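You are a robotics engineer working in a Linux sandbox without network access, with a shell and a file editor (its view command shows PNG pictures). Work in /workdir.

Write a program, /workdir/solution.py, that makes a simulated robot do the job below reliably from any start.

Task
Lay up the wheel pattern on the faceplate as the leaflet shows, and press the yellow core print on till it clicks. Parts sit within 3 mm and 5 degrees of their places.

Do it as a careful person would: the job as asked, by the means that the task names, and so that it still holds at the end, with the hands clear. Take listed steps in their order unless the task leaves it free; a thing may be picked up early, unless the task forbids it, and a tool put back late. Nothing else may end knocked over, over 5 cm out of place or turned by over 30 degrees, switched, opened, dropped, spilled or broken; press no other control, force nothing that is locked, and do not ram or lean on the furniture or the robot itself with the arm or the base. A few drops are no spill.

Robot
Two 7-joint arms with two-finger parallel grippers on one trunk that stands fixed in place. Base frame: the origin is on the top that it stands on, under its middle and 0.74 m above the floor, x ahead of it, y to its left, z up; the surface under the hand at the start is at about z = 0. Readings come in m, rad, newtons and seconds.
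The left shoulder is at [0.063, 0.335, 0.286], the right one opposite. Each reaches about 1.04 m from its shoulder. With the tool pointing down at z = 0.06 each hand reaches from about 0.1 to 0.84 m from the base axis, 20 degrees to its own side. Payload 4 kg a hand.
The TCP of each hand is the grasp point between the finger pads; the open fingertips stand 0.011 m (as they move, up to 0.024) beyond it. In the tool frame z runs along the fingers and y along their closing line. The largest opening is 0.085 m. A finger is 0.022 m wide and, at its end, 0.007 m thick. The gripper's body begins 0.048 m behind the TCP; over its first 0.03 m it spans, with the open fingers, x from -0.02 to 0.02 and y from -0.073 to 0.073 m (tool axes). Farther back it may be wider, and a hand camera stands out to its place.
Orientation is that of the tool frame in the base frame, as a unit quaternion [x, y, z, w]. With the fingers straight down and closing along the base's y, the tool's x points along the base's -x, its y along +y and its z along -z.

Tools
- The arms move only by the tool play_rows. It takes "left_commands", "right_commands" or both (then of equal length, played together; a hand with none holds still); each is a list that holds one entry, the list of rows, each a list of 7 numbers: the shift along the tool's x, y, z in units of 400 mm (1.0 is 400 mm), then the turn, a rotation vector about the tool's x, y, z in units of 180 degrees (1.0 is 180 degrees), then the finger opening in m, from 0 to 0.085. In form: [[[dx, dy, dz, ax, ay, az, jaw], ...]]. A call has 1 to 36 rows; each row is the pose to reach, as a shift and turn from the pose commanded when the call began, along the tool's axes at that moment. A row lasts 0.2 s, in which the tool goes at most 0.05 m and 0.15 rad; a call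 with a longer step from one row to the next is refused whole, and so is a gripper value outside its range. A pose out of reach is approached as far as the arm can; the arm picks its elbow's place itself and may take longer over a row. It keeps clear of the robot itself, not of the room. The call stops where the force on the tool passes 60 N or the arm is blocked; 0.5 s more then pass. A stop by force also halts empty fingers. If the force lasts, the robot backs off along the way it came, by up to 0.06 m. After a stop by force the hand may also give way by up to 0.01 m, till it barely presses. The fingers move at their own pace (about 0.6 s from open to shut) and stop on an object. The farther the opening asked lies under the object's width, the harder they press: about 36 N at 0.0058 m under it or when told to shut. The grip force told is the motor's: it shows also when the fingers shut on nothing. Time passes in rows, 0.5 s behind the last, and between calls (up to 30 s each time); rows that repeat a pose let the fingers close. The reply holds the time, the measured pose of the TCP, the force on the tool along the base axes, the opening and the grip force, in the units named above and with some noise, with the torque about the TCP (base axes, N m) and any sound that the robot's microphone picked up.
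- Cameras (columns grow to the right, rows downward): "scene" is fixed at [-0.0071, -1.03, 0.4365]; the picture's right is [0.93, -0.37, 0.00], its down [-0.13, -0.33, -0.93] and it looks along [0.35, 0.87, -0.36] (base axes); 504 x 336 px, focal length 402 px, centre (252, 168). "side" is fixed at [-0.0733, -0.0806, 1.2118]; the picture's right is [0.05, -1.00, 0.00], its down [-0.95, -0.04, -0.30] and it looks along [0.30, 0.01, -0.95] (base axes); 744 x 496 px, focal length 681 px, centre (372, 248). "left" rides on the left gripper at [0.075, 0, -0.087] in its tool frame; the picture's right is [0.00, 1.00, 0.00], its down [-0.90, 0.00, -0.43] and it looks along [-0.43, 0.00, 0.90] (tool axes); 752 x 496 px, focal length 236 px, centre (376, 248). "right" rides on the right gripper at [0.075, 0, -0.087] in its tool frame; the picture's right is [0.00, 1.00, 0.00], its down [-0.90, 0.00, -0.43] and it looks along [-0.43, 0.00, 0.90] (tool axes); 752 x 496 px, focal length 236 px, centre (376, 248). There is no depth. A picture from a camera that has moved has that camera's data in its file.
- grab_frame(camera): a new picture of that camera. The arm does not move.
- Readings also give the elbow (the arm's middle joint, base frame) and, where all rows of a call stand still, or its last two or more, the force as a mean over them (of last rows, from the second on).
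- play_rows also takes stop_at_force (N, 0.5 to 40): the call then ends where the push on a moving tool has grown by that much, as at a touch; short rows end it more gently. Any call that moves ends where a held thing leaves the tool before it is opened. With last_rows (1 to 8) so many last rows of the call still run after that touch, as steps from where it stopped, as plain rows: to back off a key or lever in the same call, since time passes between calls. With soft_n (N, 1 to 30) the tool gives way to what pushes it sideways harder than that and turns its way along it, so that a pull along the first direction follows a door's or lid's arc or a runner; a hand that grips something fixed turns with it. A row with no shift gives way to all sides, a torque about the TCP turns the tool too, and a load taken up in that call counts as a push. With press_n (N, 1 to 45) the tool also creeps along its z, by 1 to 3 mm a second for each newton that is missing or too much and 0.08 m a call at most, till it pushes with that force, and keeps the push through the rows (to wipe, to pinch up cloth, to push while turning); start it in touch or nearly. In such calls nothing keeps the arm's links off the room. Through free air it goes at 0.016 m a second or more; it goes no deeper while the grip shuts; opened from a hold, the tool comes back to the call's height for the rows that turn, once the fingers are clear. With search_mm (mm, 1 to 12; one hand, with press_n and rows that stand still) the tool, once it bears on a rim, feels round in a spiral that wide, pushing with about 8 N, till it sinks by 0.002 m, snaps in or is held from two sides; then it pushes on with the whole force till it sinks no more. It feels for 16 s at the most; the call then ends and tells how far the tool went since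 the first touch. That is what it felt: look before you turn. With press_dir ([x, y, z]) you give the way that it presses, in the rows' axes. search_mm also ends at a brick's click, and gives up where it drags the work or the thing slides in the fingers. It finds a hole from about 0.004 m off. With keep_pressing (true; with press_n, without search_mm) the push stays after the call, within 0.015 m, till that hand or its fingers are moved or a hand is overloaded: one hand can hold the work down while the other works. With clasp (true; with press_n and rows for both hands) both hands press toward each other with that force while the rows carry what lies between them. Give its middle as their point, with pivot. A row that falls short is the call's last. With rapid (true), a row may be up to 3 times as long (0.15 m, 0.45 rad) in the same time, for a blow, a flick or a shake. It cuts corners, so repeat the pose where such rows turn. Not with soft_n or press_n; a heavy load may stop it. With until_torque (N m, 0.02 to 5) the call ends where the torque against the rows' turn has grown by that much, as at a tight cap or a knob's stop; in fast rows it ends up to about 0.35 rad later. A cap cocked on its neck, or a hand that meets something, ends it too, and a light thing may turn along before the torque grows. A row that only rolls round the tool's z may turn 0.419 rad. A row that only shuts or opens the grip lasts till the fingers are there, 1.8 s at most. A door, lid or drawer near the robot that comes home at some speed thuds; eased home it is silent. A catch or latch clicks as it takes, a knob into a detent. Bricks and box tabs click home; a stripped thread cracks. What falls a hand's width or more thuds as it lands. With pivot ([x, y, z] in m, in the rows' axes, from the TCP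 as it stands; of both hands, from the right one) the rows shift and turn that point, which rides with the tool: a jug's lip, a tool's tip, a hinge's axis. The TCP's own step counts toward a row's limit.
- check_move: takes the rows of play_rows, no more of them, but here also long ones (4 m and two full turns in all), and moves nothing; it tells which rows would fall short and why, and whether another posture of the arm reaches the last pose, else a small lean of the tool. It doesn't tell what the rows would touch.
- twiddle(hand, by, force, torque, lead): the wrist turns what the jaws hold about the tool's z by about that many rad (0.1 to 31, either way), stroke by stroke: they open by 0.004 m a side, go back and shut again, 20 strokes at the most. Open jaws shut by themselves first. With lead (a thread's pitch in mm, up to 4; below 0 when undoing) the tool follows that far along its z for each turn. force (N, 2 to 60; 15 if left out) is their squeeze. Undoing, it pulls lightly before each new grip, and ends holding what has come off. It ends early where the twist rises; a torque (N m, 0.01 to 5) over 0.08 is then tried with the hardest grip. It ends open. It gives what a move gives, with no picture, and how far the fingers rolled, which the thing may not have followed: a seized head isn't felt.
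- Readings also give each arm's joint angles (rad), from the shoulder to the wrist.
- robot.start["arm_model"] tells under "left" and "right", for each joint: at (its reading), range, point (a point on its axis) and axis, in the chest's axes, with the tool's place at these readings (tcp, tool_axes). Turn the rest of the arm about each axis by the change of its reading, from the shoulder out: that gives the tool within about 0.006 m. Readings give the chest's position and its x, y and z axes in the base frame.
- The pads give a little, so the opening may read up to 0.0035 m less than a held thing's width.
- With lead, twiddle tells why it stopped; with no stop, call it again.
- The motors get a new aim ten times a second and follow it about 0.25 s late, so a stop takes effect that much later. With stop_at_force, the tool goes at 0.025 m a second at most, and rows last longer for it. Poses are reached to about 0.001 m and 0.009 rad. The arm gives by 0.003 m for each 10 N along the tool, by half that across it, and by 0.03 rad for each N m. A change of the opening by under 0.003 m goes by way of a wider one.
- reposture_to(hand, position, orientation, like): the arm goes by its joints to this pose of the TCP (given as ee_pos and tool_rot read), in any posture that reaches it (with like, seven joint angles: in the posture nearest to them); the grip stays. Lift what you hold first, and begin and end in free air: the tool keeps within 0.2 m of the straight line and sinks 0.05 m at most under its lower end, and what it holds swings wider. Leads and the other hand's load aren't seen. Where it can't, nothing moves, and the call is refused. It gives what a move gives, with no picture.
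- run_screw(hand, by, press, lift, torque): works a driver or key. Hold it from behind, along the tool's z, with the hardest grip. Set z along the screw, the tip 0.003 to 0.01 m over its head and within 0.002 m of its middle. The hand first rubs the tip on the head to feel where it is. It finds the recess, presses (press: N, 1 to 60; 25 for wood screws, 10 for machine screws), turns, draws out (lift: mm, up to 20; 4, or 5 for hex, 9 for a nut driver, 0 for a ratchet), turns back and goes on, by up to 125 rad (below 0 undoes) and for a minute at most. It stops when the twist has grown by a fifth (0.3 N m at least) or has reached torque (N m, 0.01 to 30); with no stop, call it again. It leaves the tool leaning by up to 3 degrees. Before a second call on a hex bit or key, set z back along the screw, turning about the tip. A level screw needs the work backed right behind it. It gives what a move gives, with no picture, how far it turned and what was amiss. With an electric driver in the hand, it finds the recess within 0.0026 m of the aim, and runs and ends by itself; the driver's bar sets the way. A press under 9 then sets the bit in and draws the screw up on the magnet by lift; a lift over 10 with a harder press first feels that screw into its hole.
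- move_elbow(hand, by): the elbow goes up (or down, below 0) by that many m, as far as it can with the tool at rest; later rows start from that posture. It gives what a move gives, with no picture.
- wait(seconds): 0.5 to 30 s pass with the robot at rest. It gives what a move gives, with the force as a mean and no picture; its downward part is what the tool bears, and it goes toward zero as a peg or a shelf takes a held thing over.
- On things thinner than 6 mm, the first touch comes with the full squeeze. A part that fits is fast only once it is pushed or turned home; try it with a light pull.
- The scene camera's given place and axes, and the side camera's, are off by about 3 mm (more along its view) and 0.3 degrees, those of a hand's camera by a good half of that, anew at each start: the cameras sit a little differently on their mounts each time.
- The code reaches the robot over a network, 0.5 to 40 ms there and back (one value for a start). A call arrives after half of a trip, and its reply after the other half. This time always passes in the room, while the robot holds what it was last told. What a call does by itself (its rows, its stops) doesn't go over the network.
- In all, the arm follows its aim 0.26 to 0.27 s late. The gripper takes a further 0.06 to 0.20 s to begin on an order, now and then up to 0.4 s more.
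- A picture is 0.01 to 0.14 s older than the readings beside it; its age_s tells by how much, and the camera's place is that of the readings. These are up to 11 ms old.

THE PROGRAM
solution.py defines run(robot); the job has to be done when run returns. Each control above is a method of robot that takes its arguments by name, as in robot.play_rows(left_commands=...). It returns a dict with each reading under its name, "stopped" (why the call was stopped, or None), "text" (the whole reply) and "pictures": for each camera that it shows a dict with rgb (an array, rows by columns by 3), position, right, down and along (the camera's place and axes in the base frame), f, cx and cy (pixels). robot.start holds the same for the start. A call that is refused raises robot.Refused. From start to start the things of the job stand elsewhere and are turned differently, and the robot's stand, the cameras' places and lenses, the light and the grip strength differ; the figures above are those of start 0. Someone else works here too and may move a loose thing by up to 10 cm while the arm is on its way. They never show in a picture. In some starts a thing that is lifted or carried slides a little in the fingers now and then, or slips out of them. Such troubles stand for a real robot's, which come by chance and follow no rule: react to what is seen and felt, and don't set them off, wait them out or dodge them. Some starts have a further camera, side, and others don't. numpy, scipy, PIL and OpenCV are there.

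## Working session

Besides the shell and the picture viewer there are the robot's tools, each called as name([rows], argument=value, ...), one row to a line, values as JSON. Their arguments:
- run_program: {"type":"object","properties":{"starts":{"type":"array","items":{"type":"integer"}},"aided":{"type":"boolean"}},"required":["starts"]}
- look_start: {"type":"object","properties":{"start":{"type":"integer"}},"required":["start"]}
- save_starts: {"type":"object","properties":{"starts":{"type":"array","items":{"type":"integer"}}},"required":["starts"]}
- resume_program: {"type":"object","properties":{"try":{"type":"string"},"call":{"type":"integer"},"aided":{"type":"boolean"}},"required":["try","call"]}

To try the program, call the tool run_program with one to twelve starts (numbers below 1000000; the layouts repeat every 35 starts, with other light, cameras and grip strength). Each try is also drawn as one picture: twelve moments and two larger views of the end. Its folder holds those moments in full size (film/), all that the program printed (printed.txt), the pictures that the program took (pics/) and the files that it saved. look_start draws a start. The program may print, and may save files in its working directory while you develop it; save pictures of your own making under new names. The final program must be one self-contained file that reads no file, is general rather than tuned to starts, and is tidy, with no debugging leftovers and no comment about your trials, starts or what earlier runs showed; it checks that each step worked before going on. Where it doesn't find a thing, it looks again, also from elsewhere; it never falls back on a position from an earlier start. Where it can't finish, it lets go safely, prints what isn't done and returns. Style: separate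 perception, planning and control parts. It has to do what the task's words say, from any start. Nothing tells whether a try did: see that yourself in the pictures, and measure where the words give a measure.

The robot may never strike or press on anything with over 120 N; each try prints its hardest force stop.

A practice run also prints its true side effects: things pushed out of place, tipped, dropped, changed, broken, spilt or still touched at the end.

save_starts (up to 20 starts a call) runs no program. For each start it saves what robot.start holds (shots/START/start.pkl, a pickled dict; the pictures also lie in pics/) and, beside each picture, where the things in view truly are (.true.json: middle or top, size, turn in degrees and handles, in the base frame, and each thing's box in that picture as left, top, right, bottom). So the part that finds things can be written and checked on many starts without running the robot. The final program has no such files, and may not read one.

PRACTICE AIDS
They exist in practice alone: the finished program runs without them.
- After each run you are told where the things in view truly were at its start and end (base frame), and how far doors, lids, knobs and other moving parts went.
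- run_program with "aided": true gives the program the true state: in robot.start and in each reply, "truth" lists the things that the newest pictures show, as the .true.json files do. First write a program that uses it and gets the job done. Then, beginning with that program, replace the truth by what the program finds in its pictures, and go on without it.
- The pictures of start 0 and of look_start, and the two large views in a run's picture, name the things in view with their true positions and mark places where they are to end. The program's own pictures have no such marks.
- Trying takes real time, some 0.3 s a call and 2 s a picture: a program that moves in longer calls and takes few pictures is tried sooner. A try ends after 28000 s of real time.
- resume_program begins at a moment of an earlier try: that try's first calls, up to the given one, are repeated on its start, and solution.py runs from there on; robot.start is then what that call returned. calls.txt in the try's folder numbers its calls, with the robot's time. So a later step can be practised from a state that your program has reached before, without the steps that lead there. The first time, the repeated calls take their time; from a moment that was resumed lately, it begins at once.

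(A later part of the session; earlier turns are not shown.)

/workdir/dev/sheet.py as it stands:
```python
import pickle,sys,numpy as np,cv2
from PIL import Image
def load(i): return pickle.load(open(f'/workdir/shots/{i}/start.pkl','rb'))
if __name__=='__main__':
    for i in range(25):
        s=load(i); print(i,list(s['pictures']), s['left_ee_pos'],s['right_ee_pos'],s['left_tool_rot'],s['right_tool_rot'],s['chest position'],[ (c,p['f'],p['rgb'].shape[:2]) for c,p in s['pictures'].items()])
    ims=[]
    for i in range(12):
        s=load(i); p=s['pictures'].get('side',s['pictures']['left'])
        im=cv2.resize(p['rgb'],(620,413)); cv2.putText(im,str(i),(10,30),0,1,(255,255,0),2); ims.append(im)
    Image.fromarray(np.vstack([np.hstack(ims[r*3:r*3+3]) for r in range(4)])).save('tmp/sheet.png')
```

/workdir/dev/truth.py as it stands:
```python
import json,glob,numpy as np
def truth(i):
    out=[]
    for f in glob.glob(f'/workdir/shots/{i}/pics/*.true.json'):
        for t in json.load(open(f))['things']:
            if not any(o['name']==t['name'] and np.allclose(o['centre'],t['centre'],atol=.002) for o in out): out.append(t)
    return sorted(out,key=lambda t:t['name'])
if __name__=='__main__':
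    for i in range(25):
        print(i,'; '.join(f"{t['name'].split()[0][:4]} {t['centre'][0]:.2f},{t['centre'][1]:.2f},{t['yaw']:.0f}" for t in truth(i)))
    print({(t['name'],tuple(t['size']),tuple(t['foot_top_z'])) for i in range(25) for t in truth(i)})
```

```bash
cd /workdir; cat > solution.py <<'E'
import numpy as np
from scipy.spatial.transform import Rotation as R
def quat(z,x):
    z=np.array(z,float);z/=np.linalg.norm(z);x=np.array(x,float);x-=z*(x@z);x/=np.linalg.norm(x)
    return R.from_matrix(np.c_[x,np.cross(z,x),z])
def go(robot,st,hand,p,rot,jaw=0.085):
    p0=np.array(st[hand+'_ee_pos']);r0=R.from_quat(st[hand+'_tool_rot'])
    d=r0.inv().apply(np.array(p)-p0);w=(r0.inv()*rot).as_rotvec()
    n=int(max(np.linalg.norm(d)/0.04,np.linalg.norm(w)/0.13))+1
    rows=[list(d*k/n/0.4)+list(w*k/n/np.pi)+[jaw] for k in range(1,n+1)]
    rows+=[rows[-1]]*2
    r=robot.play_rows(**{hand+'_commands':[rows]})
    print(r['text'],list(r['pictures']))
    return r
def run(robot):
    st=robot.start
    down=quat([0,0,-1],[-1,0,0])
    st=go(robot,st,'right',[0.35,-0.45,0.3],down)
    st=go(robot,st,'left',[0.38,-0.1,0.27],down)
    r=robot.grab_frame(camera='left');print(r['text'])
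    for p,a in (([0.50,-0.1,0.25],50),([0.53,-0.1,0.22],65),([0.56,-0.02,0.23],65),([0.56,-0.18,0.23],65),([0.52,-0.18,0.16],65),([0.52,-0.02,0.16],65)):
        a=np.radians(a-25)
        st=go(robot,st,'left',p,quat([np.sin(a),0,-np.cos(a)],[-1,0,0]))
        robot.grab_frame(camera='left')
    st=go(robot,st,'left',[0.38,-0.1,0.2],down)
    robot.grab_frame(camera='left')
    st=go(robot,st,'left',[0.38,-0.1,0.12],down)
    robot.grab_frame(camera='left')
    st=go(robot,st,'left',[0.38,0.1,0.12],down)
    robot.grab_frame(camera='left')
    st=go(robot,st,'left',[0.38,0.1,0.06],down)
    robot.grab_frame(camera='left')
    st=go(robot,st,'left',[0.38,0.39,0.1],down)
    robot.grab_frame(camera='left')
    st=go(robot,st,'right',[0.42,-0.42,0.08],down)
    robot.grab_frame(camera='right')
E
```

```text
(no output)
```

run_program(starts=[0], aided=true)

```text
start 0: the program ran to its end; ended at 26 s after 27 calls; force stops 0; side effects: none; picture: runs/003_start0/film.png
truly, at the start (base frame, m): notched pine segment middle [0.193, 0.179, 0.012], turned -75.0 degrees; mahogany segment middle [0.255, -0.328, 0.012], turned 2.0 degrees; notched pine segment middle [0.331, 0.108, 0.012], turned 0.0 degrees; mahogany segment middle [0.38, -0.299, 0.012], turned 23.0 degrees; notched pine segment middle [0.407, 0.128, 0.012], turned 1.0 degrees; mahogany segment middle [0.495, -0.3, 0.012], turned 180.0 degrees; notched pine segment middle [0.498, 0.083, 0.012], turned -1.0 degrees; mahogany segment middle [0.247, -0.493, 0.012], turned 127.0 degrees; spoke cross middle [0.377, 0.399, 0.006], turned 123.0 degrees; low hub middle [0.365, -0.421, 0.006], turned 18.0 degrees; tall hub middle [0.222, -0.165, 0.012], turned 19.0 degrees; core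 print middle [0.468, -0.45, 0.014], turned -71.0 degrees; leaflet middle [0.659, -0.1, 0.133], turned -90.0 degrees
truly, at the end (base frame, m): notched pine segment middle [0.193, 0.179, 0.012], turned -75.0 degrees; mahogany segment middle [0.255, -0.328, 0.012], turned 2.0 degrees; notched pine segment middle [0.331, 0.108, 0.012], turned 0.0 degrees; mahogany segment middle [0.38, -0.299, 0.012], turned 23.0 degrees; notched pine segment middle [0.407, 0.128, 0.012], turned 1.0 degrees; mahogany segment middle [0.495, -0.3, 0.012], turned 180.0 degrees; notched pine segment middle [0.498, 0.083, 0.012], turned -1.0 degrees; mahogany segment middle [0.247, -0.493, 0.012], turned 127.0 degrees; spoke cross middle [0.377, 0.399, 0.006], turned 123.0 degrees; low hub middle [0.365, -0.421, 0.006], turned 18.0 degrees; tall hub middle [0.222, -0.165, 0.012], turned 19.0 degrees; core print middle [0.468, -0.45, 0.014], turned -71.0 degrees; mahogany plank middle [0.7, -0.612, 0.039], turned -92.0 degrees; mahogany plank middle [0.7, -0.62, 0.013], turned -87.0 degrees; leaflet middle [0.659, -0.1, 0.133], turned -90.0 degrees
, -0.002, 0.001]
left_wrist_force: [-0.2, -0.3, -0.7]
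left_mean force: [0.3, -0.23, -0.43]
left_torque: [0.0, -0.04, -0.02]
left_width: 0.0851
left_finger_force: 0.0
left_joint angles: [0.464, 0.593, -0.213, 2.014, 0.223, 0.553, 2.316]
left_elbow: [0.2725, 0.2311, 0.6357]
right_ee_pos: [0.3496, -0.4496, 0.299]
right_tool_rot: [0.001, 1.0, 0.0, 0.001]
right_wrist_force: [-0.5, -0.5, 0.2]
right_mean force: [0.24, 0.2, 0.22]
right_torque: [0.0, -0.01, -0.01]
right_width: 0.0852
right_finger_force: 0.0
right_joint angles: [1.663, -0.831, 1.129, 1.878, 0.735, 1.667, 2.524]
right_elbow: [0.0953, -0.6344, 0.5707]
left joints allow a turn about the tool's z of: [1.571, -6.283]
chest position: [-0.0001, 0.0, 0.2859]
chest axes: [[1.0, 0.0, 0.0], [0.0, 1.0, 0.0], [0.0, 0.0, 1.0]] []
clock: 23.9
left_ee_pos: [0.3783, 0.3894, 0.1]
left_tool_rot: [0.0, 1.0, 0.002, -0.002]
left_wrist_force: [-0.4, -0.4, -0.1]
left_mean force: [-0.05, 0.74, 0.34]
left_torque: [-0.01, 0.0, -0.04]
left_width: 0.0851
left_finger_force: 0.0
left_joint angles: [-0.599, 0.449, -0.543, 2.183, 0.41, 0.611, 2.901]
left_elbow: [0.205, 0.4353, 0.6662]
right_ee_pos: [0.3497, -0.4496, 0.299]
right_tool_rot: [0.001, 1.0, 0.0, 0.001]
right_wrist_force: [-0.5, 0.6, 0.5]
right_mean force: [-0.11, 0.41, -0.01]
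right_torque: [-0.01, -0.01, 0.02]
right_width: 0.0852
right_finger_force: 0.1
right_joint angles: [1.663, -0.831, 1.129, 1.878, 0.735, 1.667, 2.524]
right_elbow: [0.0977, -0.6354, 0.5726]
left joints allow a turn about the tool's z of: [1.047, -6.283]
chest position: [-0.0001, 0.0, 0.2859]
chest axes: [[1.0, 0.0, 0.0], [0.0, 1.0, 0.0], [0.0, 0.0, 1.0]] []
clock: 26.1
left_ee_pos: [0.3783, 0.3895, 0.1]
left_tool_rot: [0.0, 1.0, 0.003, -0.002]
left_wrist_force: [-0.1, -0.3, -0.7]
left_mean force: [-0.06, 0.1, -0.01]
left_torque: [0.02, -0.02, -0.01]
left_width: 0.0851
left_finger_force: 0.0
left_joint angles: [-0.599, 0.449, -0.543, 2.183, 0.41, 0.609, 2.901]
left_elbow: [0.2035, 0.4367, 0.6668]
right_ee_pos: [0.419, -0.4197, 0.0818]
right_tool_rot: [0.001, 1.0, 0.0, 0.001]
right_wrist_force: [-0.4, -0.4, 0.3]
right_mean force: [0.31, -0.01, -1.02]
right_torque: [0.01, 0.01, 0.02]
right_width: 0.0852
right_finger_force: 0.1
right_joint angles: [2.028, -1.103, 1.667, 2.103, 1.201, 1.262, 2.231]
right_elbow: [0.2361, -0.6611, 0.4795]
right joints allow a turn about the tool's z of: [6.283, -0.873]
chest position: [-0.0001, 0.0, 0.2859]
chest axes: [[1.0, 0.0, 0.0], [0.0, 1.0, 0.0], [0.0, 0.0, 1.0]] []
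```

```bash
cd /workdir; ls -R runs/003_start0; cat runs/003_start0/calls.txt | cut -c1-200; python3 -c "
from PIL import Image
import glob,numpy as np,cv2
f=sorted(glob.glob('runs/003_start0/pics/*left.png'))
print(f)
ims=[np.array(Image.open(x).convert('RGB')) for x in f]
ims=[cv2.rotate(i,cv2.ROTATE_180) for i in ims]
Image.fromarray(np.vstack([np.hstack(ims[r*2+2:r*2+4]) for r in range(3)])).save('tmp/a.png')
"
```

```text
runs/003_start0:
calls.txt
film
film.png
pics
printed.txt
solution.py

runs/003_start0/film:
00_0s.png
01_0s.png
02_6s.png
03_6s.png
04_12s.png
05_12s.png
06_18s.png
07_18s.png
08_24s.png
09_24s.png
10_26s.png
11_26s.png

runs/003_start0/pics:
000_left.json
000_left.png
000_right.json
000_right.png
000_scene.json
000_scene.png
000_side.json
000_side.png
003_left.json
003_left.png
006_left.json
006_left.png
008_left.json
008_left.png
010_left.json
010_left.png
012_left.json
012_left.png
015_left.json
015_left.png
017_left.json
017_left.png
019_left.json
019_left.png
022_left.json
022_left.png
024_left.json
024_left.png
026_left.json
026_left.png
029_left.json
029_left.png
031_right.json
031_right.png
1 1.8 s play_rows
2 3.8 s play_rows
3 3.8 s grab_frame
4 5.6 s play_rows
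5 5.6 s grab_frame
6 7.2 s play_rows
7 7.2 s grab_frame
8 8.8 s play_rows
9 8.8 s grab_frame
10 10.5 s play_rows
11 10.6 s grab_frame
12 12.1 s play_rows
13 12.2 s grab_frame
14 13.9 s play_rows
15 13.9 s grab_frame
16 16.1 s play_rows
17 16.2 s grab_frame
18 17.8 s play_rows
19 17.8 s grab_frame
20 19.9 s play_rows
21 19.9 s grab_frame
22 21.3 s play_rows
23 21.3 s grab_frame
24 23.9 s play_rows
25 23.9 s grab_frame
26 26.1 s play_rows
27 26.1 s grab_frame
['runs/003_start0/pics/000_left.png', 'runs/003_start0/pics/003_left.png', 'runs/003_start0/pics/006_left.png', 'runs/003_start0/pics/008_left.png', 'runs/003_start0/pics/010_left.png', 'runs/003_start0/pics/012_left.png', 'runs/003_start0/pics/015_left.png', 'runs/003_start0/pics/017_left.png', 'runs/003_start0/pics/019_left.png', 'runs/003_start0/pics/022_left.png', 'runs/003_start0/pics/024_left.png', 'runs/003_start0/pics/026_left.png', 'runs/003_start0/pics/029_left.png']
```

View /workdir/tmp/a.png

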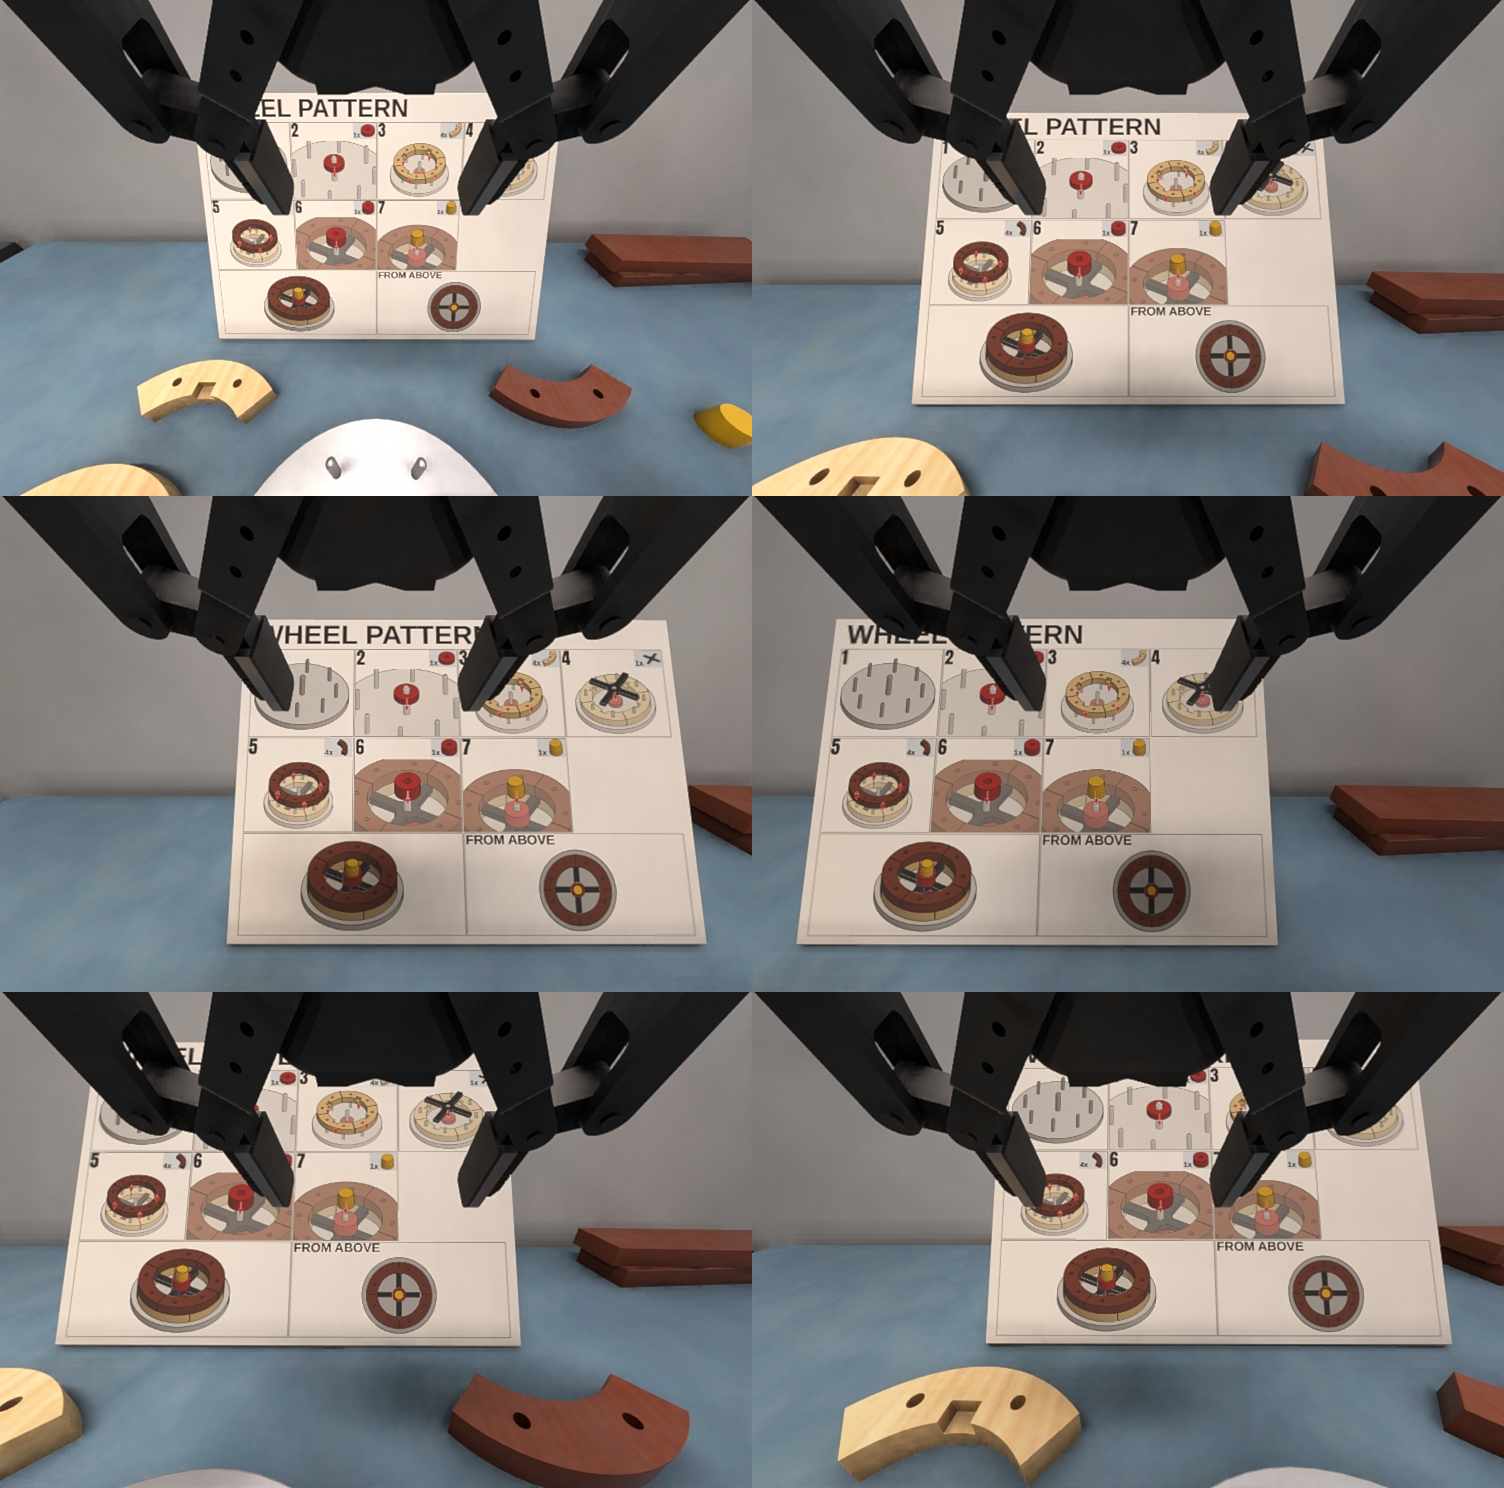

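```bash
cd /workdir; python3 -c "
from PIL import Image
import glob,numpy as np,cv2
im=cv2.rotate(np.array(Image.open('runs/003_start0/pics/012_left.png').convert('RGB')),cv2.ROTATE_180)
c=im[110:455,40:530]
c=cv2.resize(c,None,fx=3.6,fy=3.6,interpolation=cv2.INTER_CUBIC)
c=(255*(c/255.)**0.7).astype(np.uint8)
Image.fromarray(c).save('tmp/a.png')
f=['019_left','022_left','024_left','026_left','029_left','031_right']
ims=[np.array(Image.open('runs/003_start0/pics/'+x+'.png').convert('RGB')) for x in f]
Image.fromarray(np.vstack([np.hstack(ims[r*2:r*2+2]) for r in range(3)])).save('tmp/b.png')
"
```

```text
(no output)
```

View /workdir/tmp/a.png

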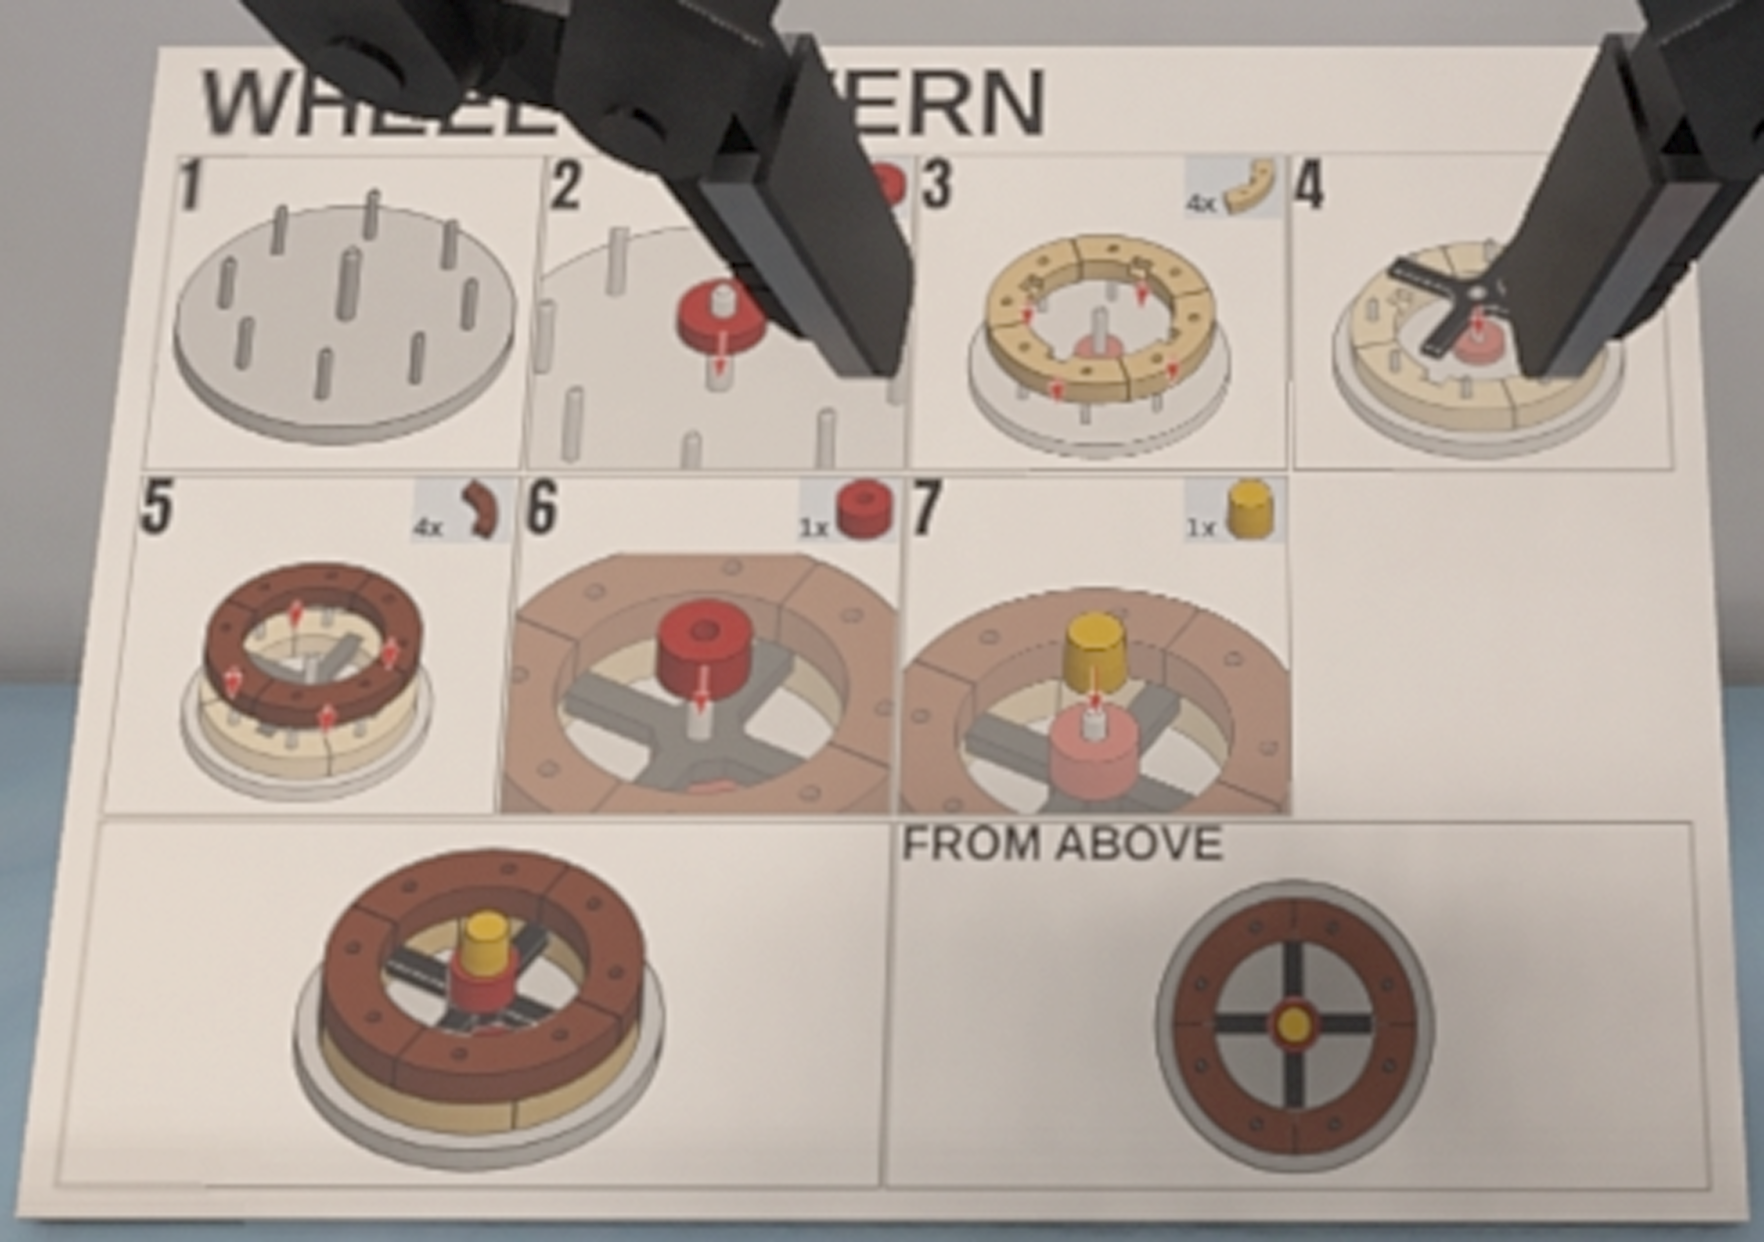

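View /workdir/tmp/b.png

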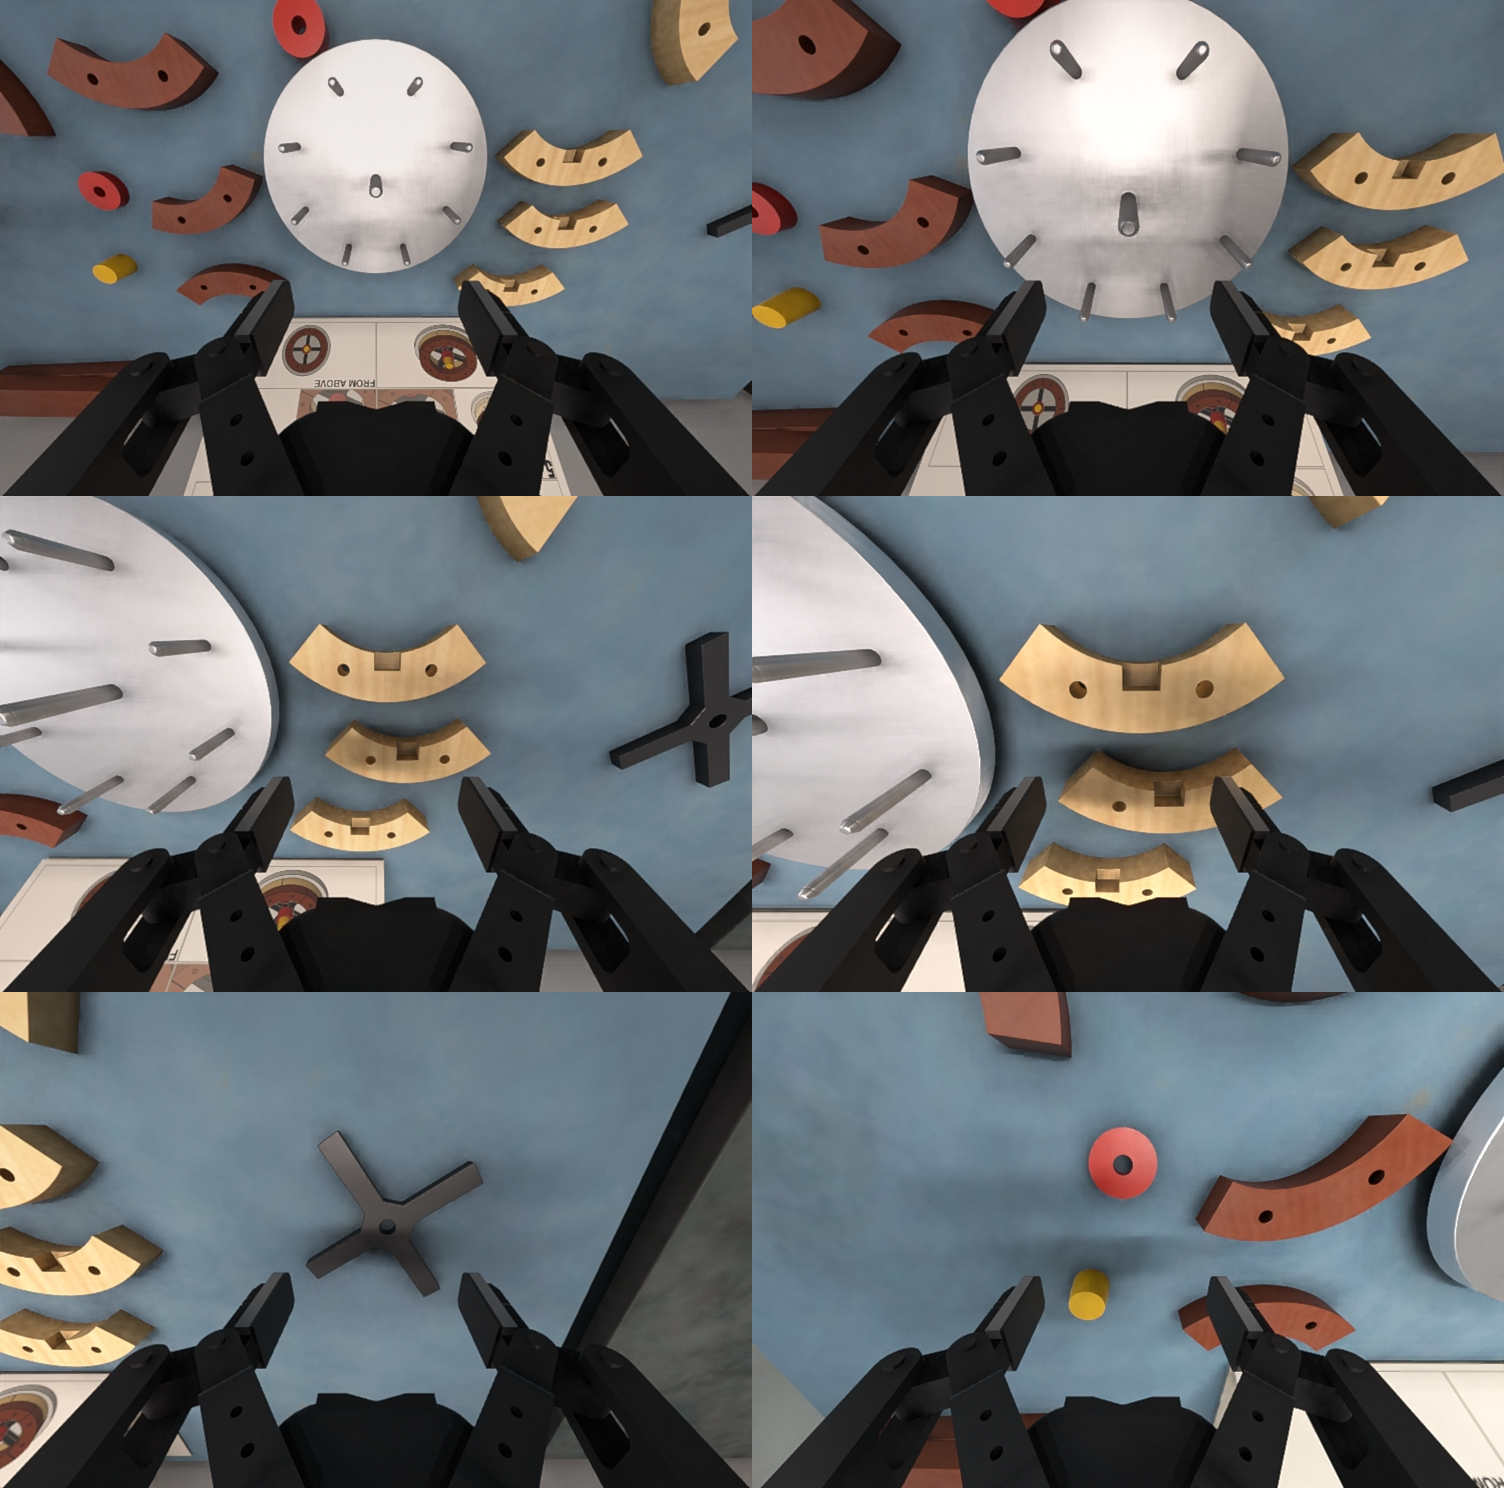

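View /workdir/runs/003_start0/film.png

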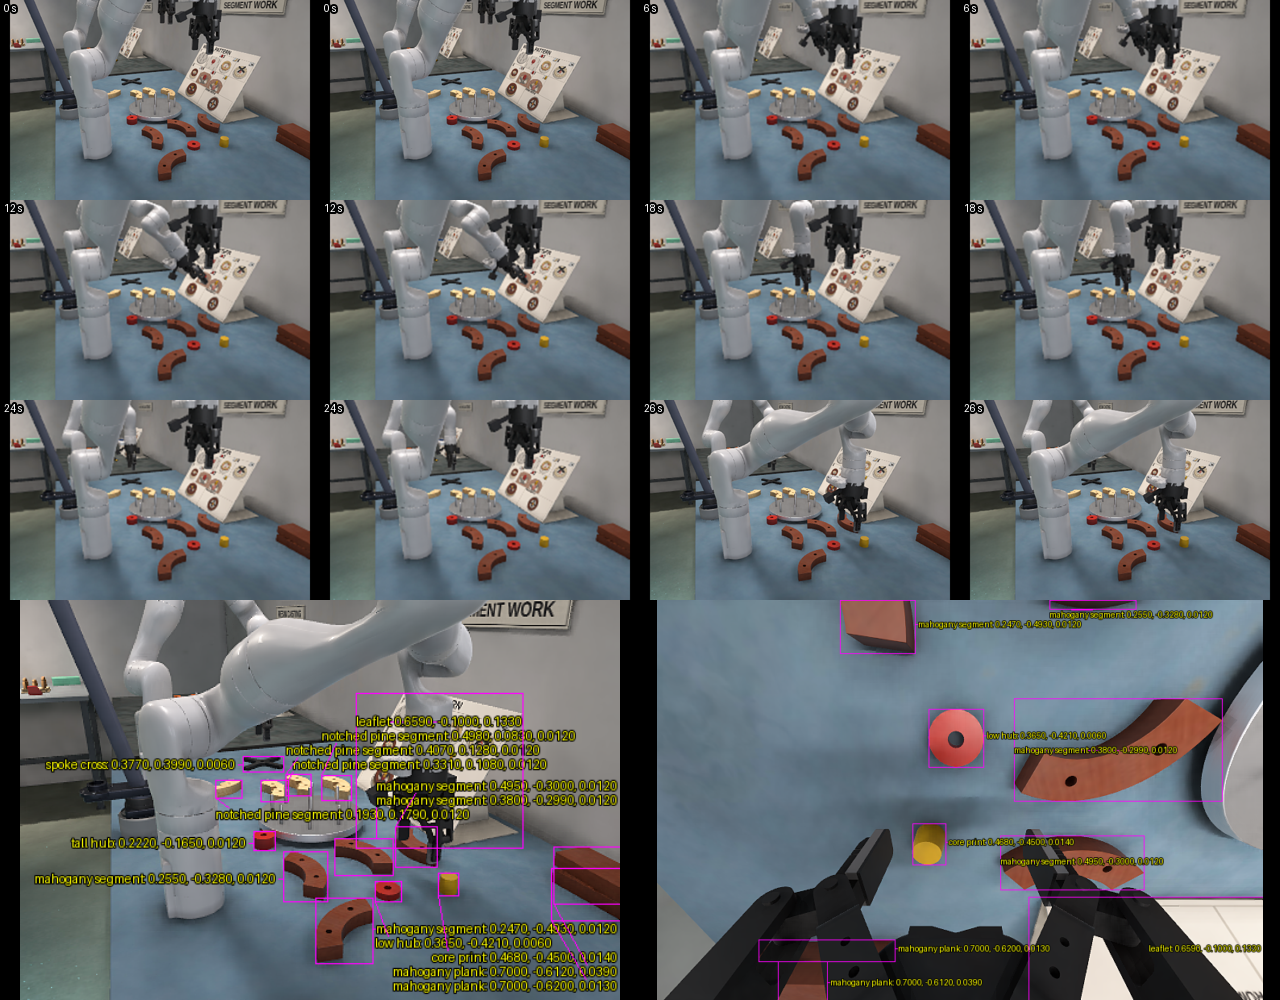

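```bash
cd /workdir; cat > dev/util.py <<'E'
import json,numpy as np,cv2,pickle
from PIL import Image
def pic(path):
    p=json.load(open(path+'.json'))
    for k in ('position','right','down','along'): p[k]=np.array(p[k],float)
    p['rgb']=np.array(Image.open(path+'.png').convert('RGB'))
    return p
def proj(p,X):
    d=np.asarray(X)-p['position']
    z=d@p['along']
    return np.stack([p['cx']+p['f']*(d@p['right'])/z,p['cy']+p['f']*(d@p['down'])/z],-1)
def ray(p,u,v):
    return p['along']+p['right']*(u-p['cx'])/p['f']+p['down']*(v-p['cy'])/p['f']
def hit(p,u,v,z):
    d=ray(p,u,v); return p['position']+d*(z-p['position'][2])/d[2]
def rect(p,c,half,z,res):
    n=int(2*half/res); g=(np.arange(n)-(n-1)/2)*res
    X=np.stack(np.broadcast_arrays(c[0]-g[:,None],c[1]-g[None,:],z),-1)
    uv=(proj(p,X)-0.5).astype(np.float32)
    return cv2.remap(p['rgb'],uv[...,0],uv[...,1],cv2.INTER_CUBIC)
def grid(im,half,res,step=0.01):
    im=im.copy();n=im.shape[0]
    for k in range(-int(half/step),int(half/step)+1):
        a=int(round((n-1)/2+k*step/res))
        for j in range(-int(half/step),int(half/step)+1):
            b=int(round((n-1)/2+j*step/res))
            cv2.circle(im,(a,b),1 if (k%5 or j%5) else 2,(0,255,0),-1)
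    return im
def save(im,path): Image.fromarray(im).save(path)
def tile(ims,c):
    ims=list(ims)
    while len(ims)%c: ims.append(np.zeros_like(ims[0]))
    return np.vstack([np.hstack(ims[i:i+c]) for i in range(0,len(ims),c)])
E
cat > dev/m1.py <<'E'
import sys;sys.path.insert(0,'dev')
from util import *
from truth import truth
from sheet import load
ims=[];ims2=[]
for i in range(25):
    s=load(i);L=[t for t in truth(i) if t['name']=='leaflet'][0]
    c=np.array(L['centre']);a=np.radians(L['yaw']+90);f=np.array([np.cos(a),np.sin(a),0]);l=np.array([-f[1],f[0],0])
    best=min(('left','right'),key=lambda h:abs(s[h+'_ee_pos'][1]-c[1]))
    p=s['pictures'][best]
    u=np.linspace(0.22,-0.22,330)[None,:,None];v=np.linspace(1,0,240)[:,None,None]
    X=np.array([c[0],c[1],0])+l*u+f*(-0.0965+v*0.17)+np.array([0,0,1])*v*0.265
    uv=proj(p,X).astype(np.float32)
    im=cv2.remap(p['rgb'],uv[...,0],uv[...,1],cv2.INTER_CUBIC);cv2.putText(im,str(i),(5,25),0,.8,(0,0,255),2);ims.append(im)
    im=rect(p,(c[0]-0.29,c[1]),0.165,0.02,0.001);cv2.putText(im,str(i),(5,25),0,.8,(255,255,0),2);ims2.append(im)
save(tile(ims,5),'tmp/a.png');save(tile(ims2,5),'tmp/b.png')
E
python3 dev/m1.py
```

```text
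(no output)
```

View /workdir/tmp/a.png

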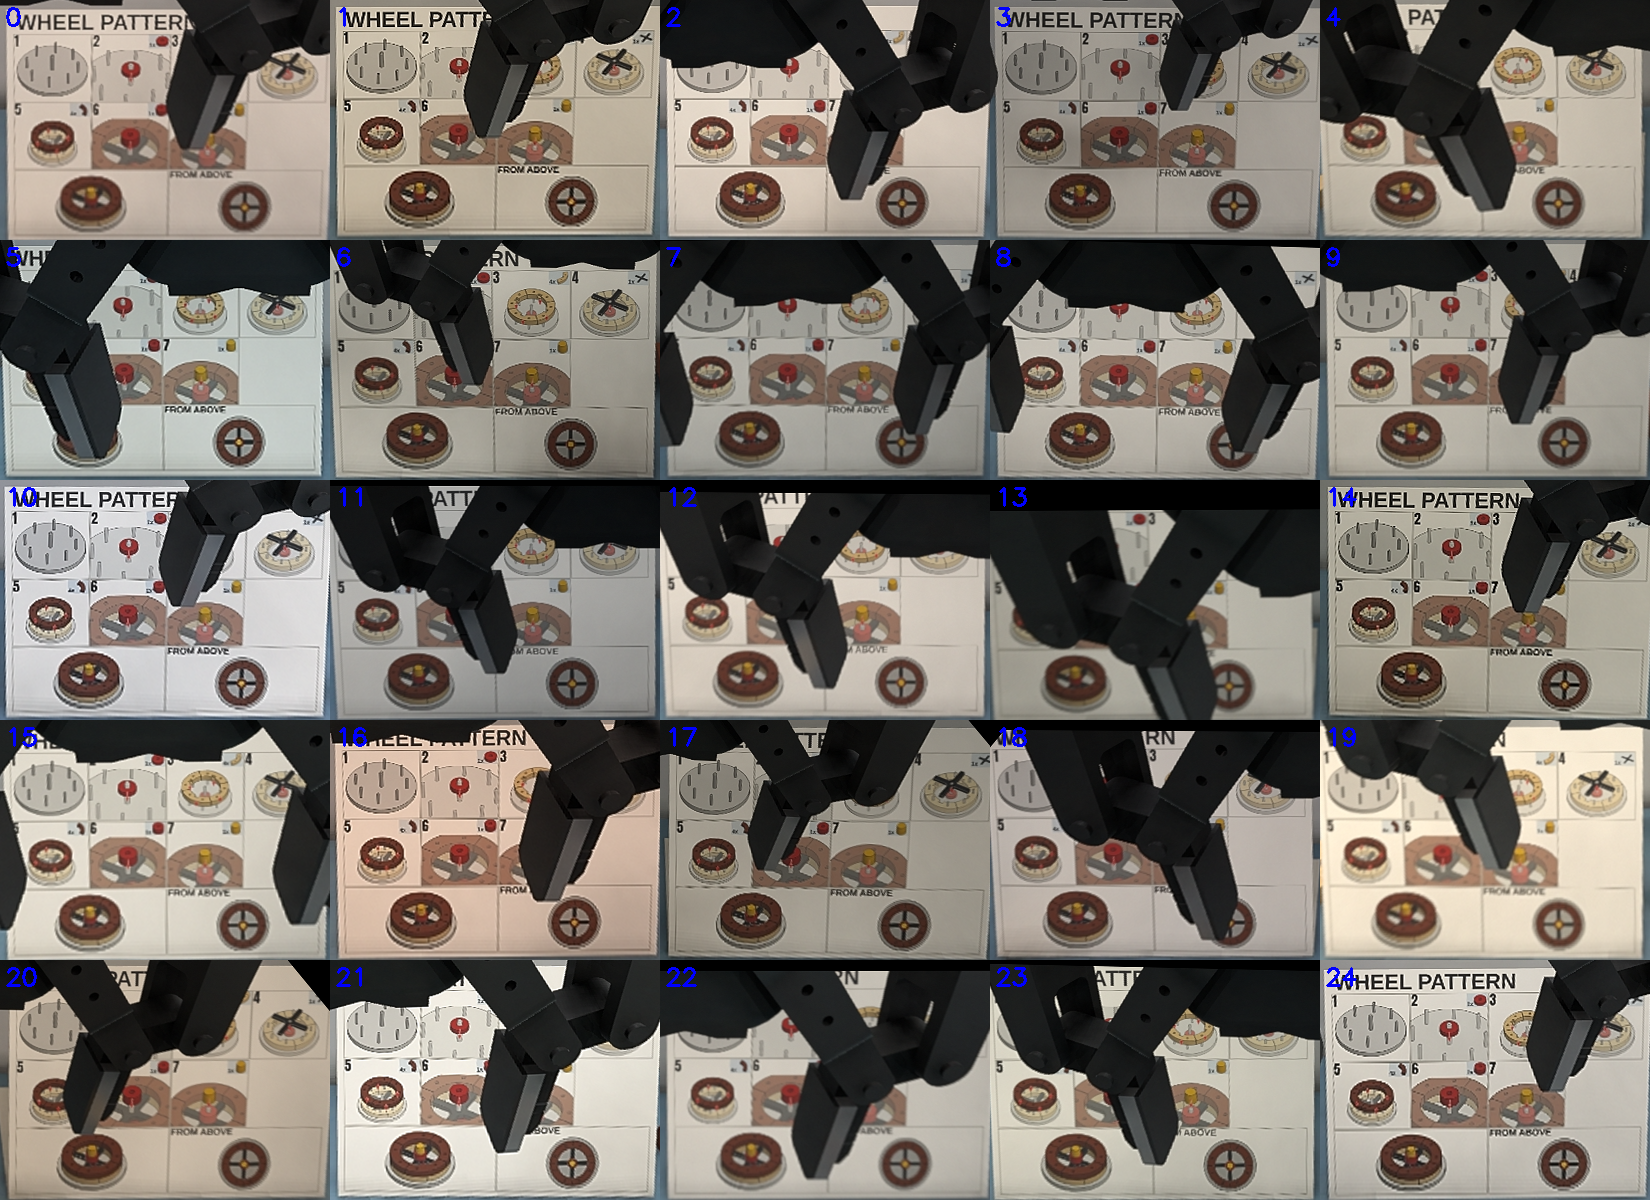

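View /workdir/tmp/b.png

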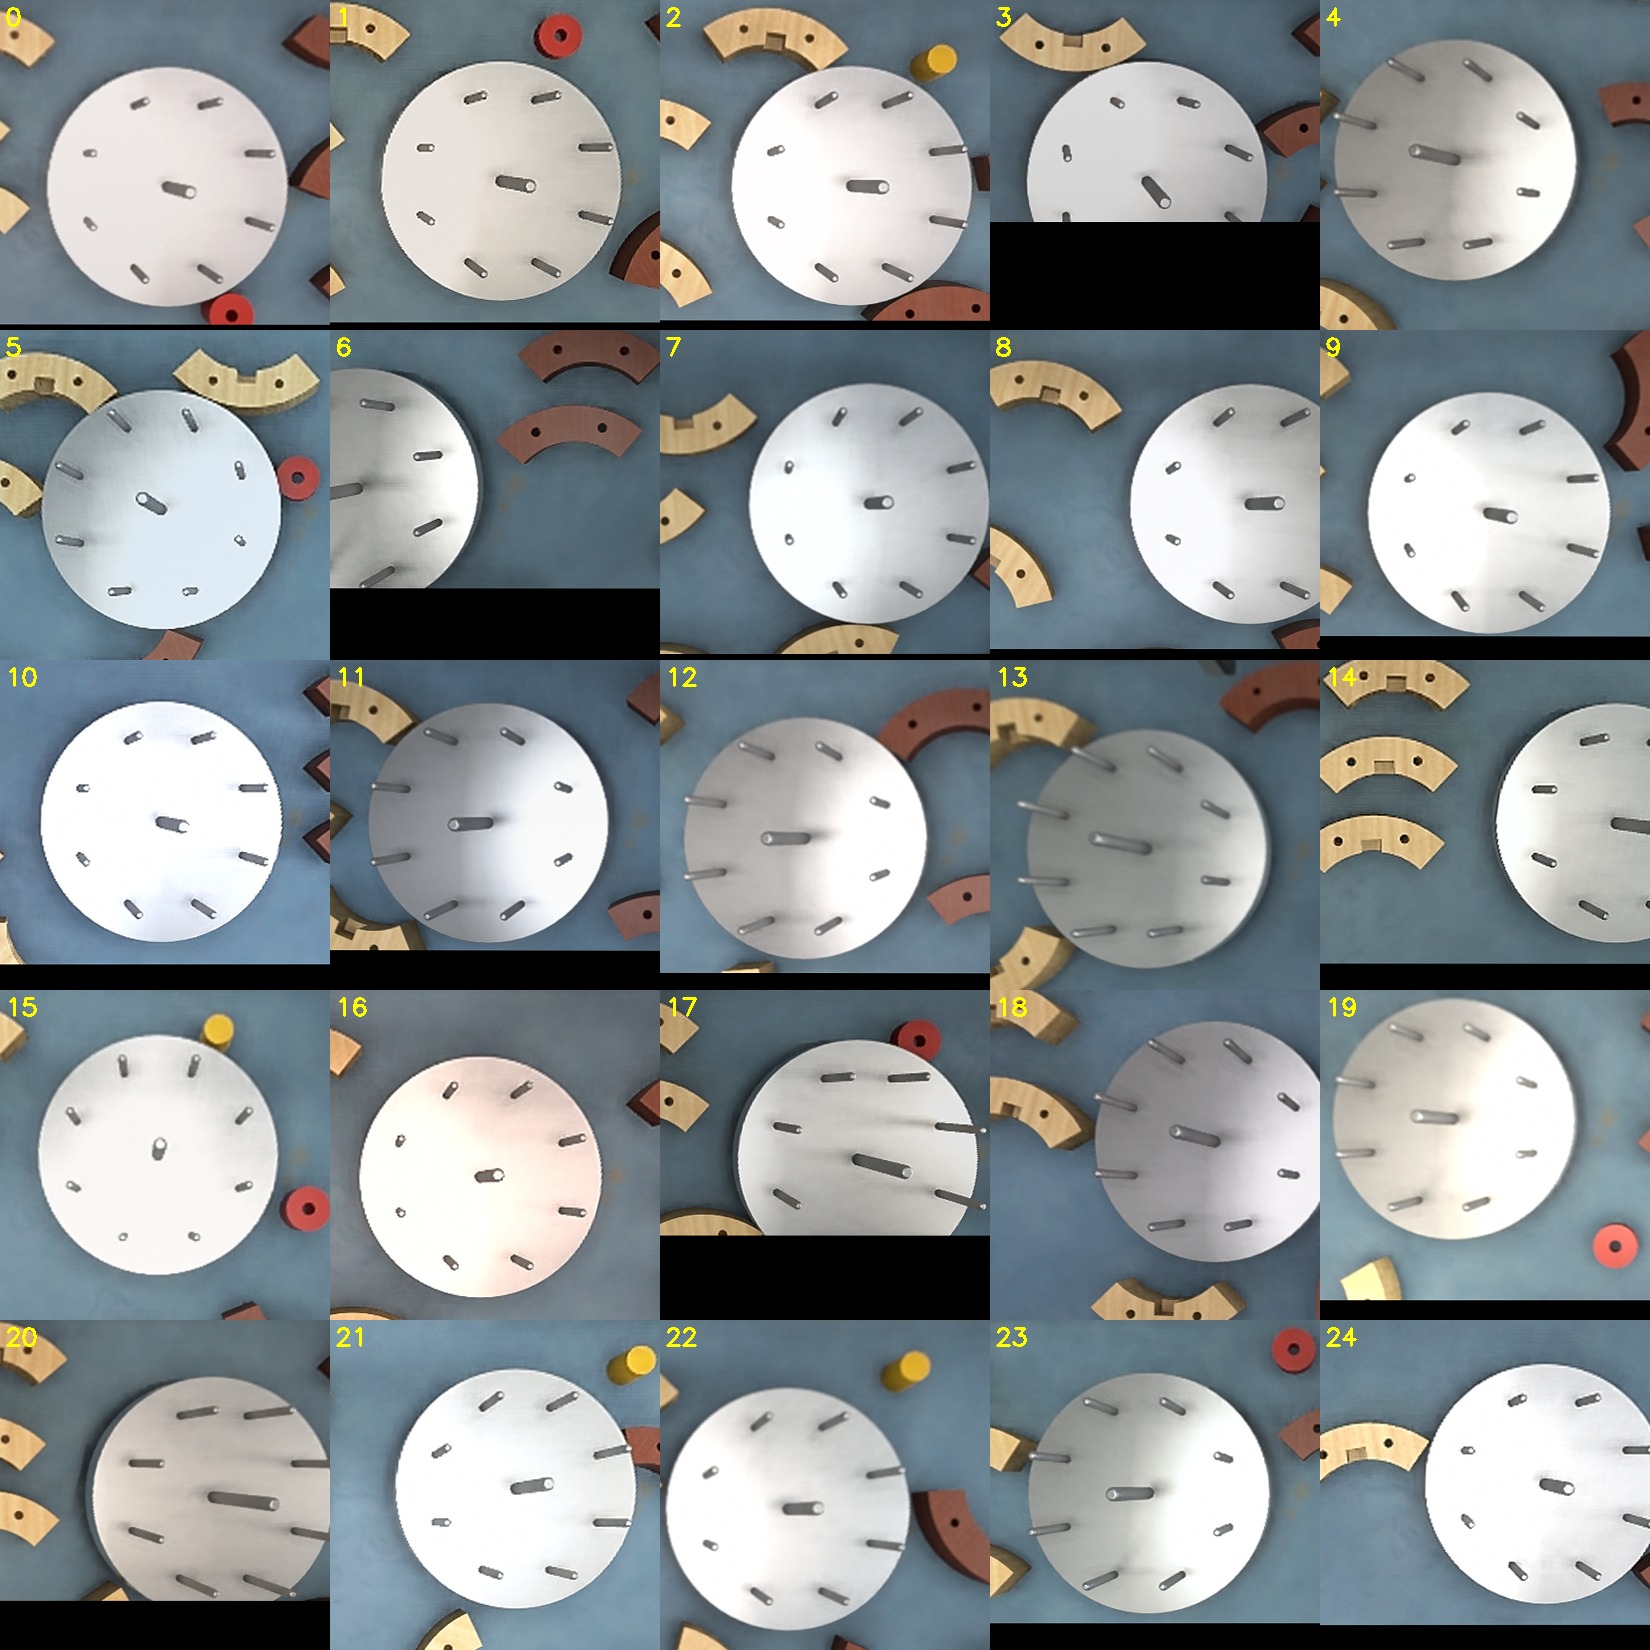

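```bash
cd /workdir; cat > dev/m2.py <<'E'
import sys;sys.path.insert(0,'dev')
from util import *
P='runs/003_start0/pics/'
a=pic(P+'022_left');b=pic(P+'026_left');c=pic(P+'024_left');s=pic(P+'000_scene');r=pic(P+'031_right')
def crop(p,x0,y0,w,h,k):
    return cv2.resize(p['rgb'][y0:y0+h,x0:x0+w],None,fx=k,fy=k,interpolation=cv2.INTER_CUBIC)
t=np.hstack([crop(b,0,140,290,280,3),crop(a,200,20,290,280,3)])
u=np.hstack([crop(s,170,130,145,100,6),crop(r,600,50,145,100,6)])
save(np.vstack([t,u]),'tmp/a.png')
ims=[grid(rect(b,(0.331,0.108),0.08,0.024,0.0002),0.08,0.0002),grid(rect(pic(P+'029_left'),(0.377,0.399),0.08,0.012,0.0002),0.08,0.0002),grid(rect(r,(0.41,-0.43),0.08,0.012,0.0002),0.08,0.0002),grid(rect(r,(0.38,-0.299),0.08,0.024,0.0002),0.08,0.0002)]
save(tile(ims,2),'tmp/b.png')
E
python3 dev/m2.py
```

```text
(no output)
```

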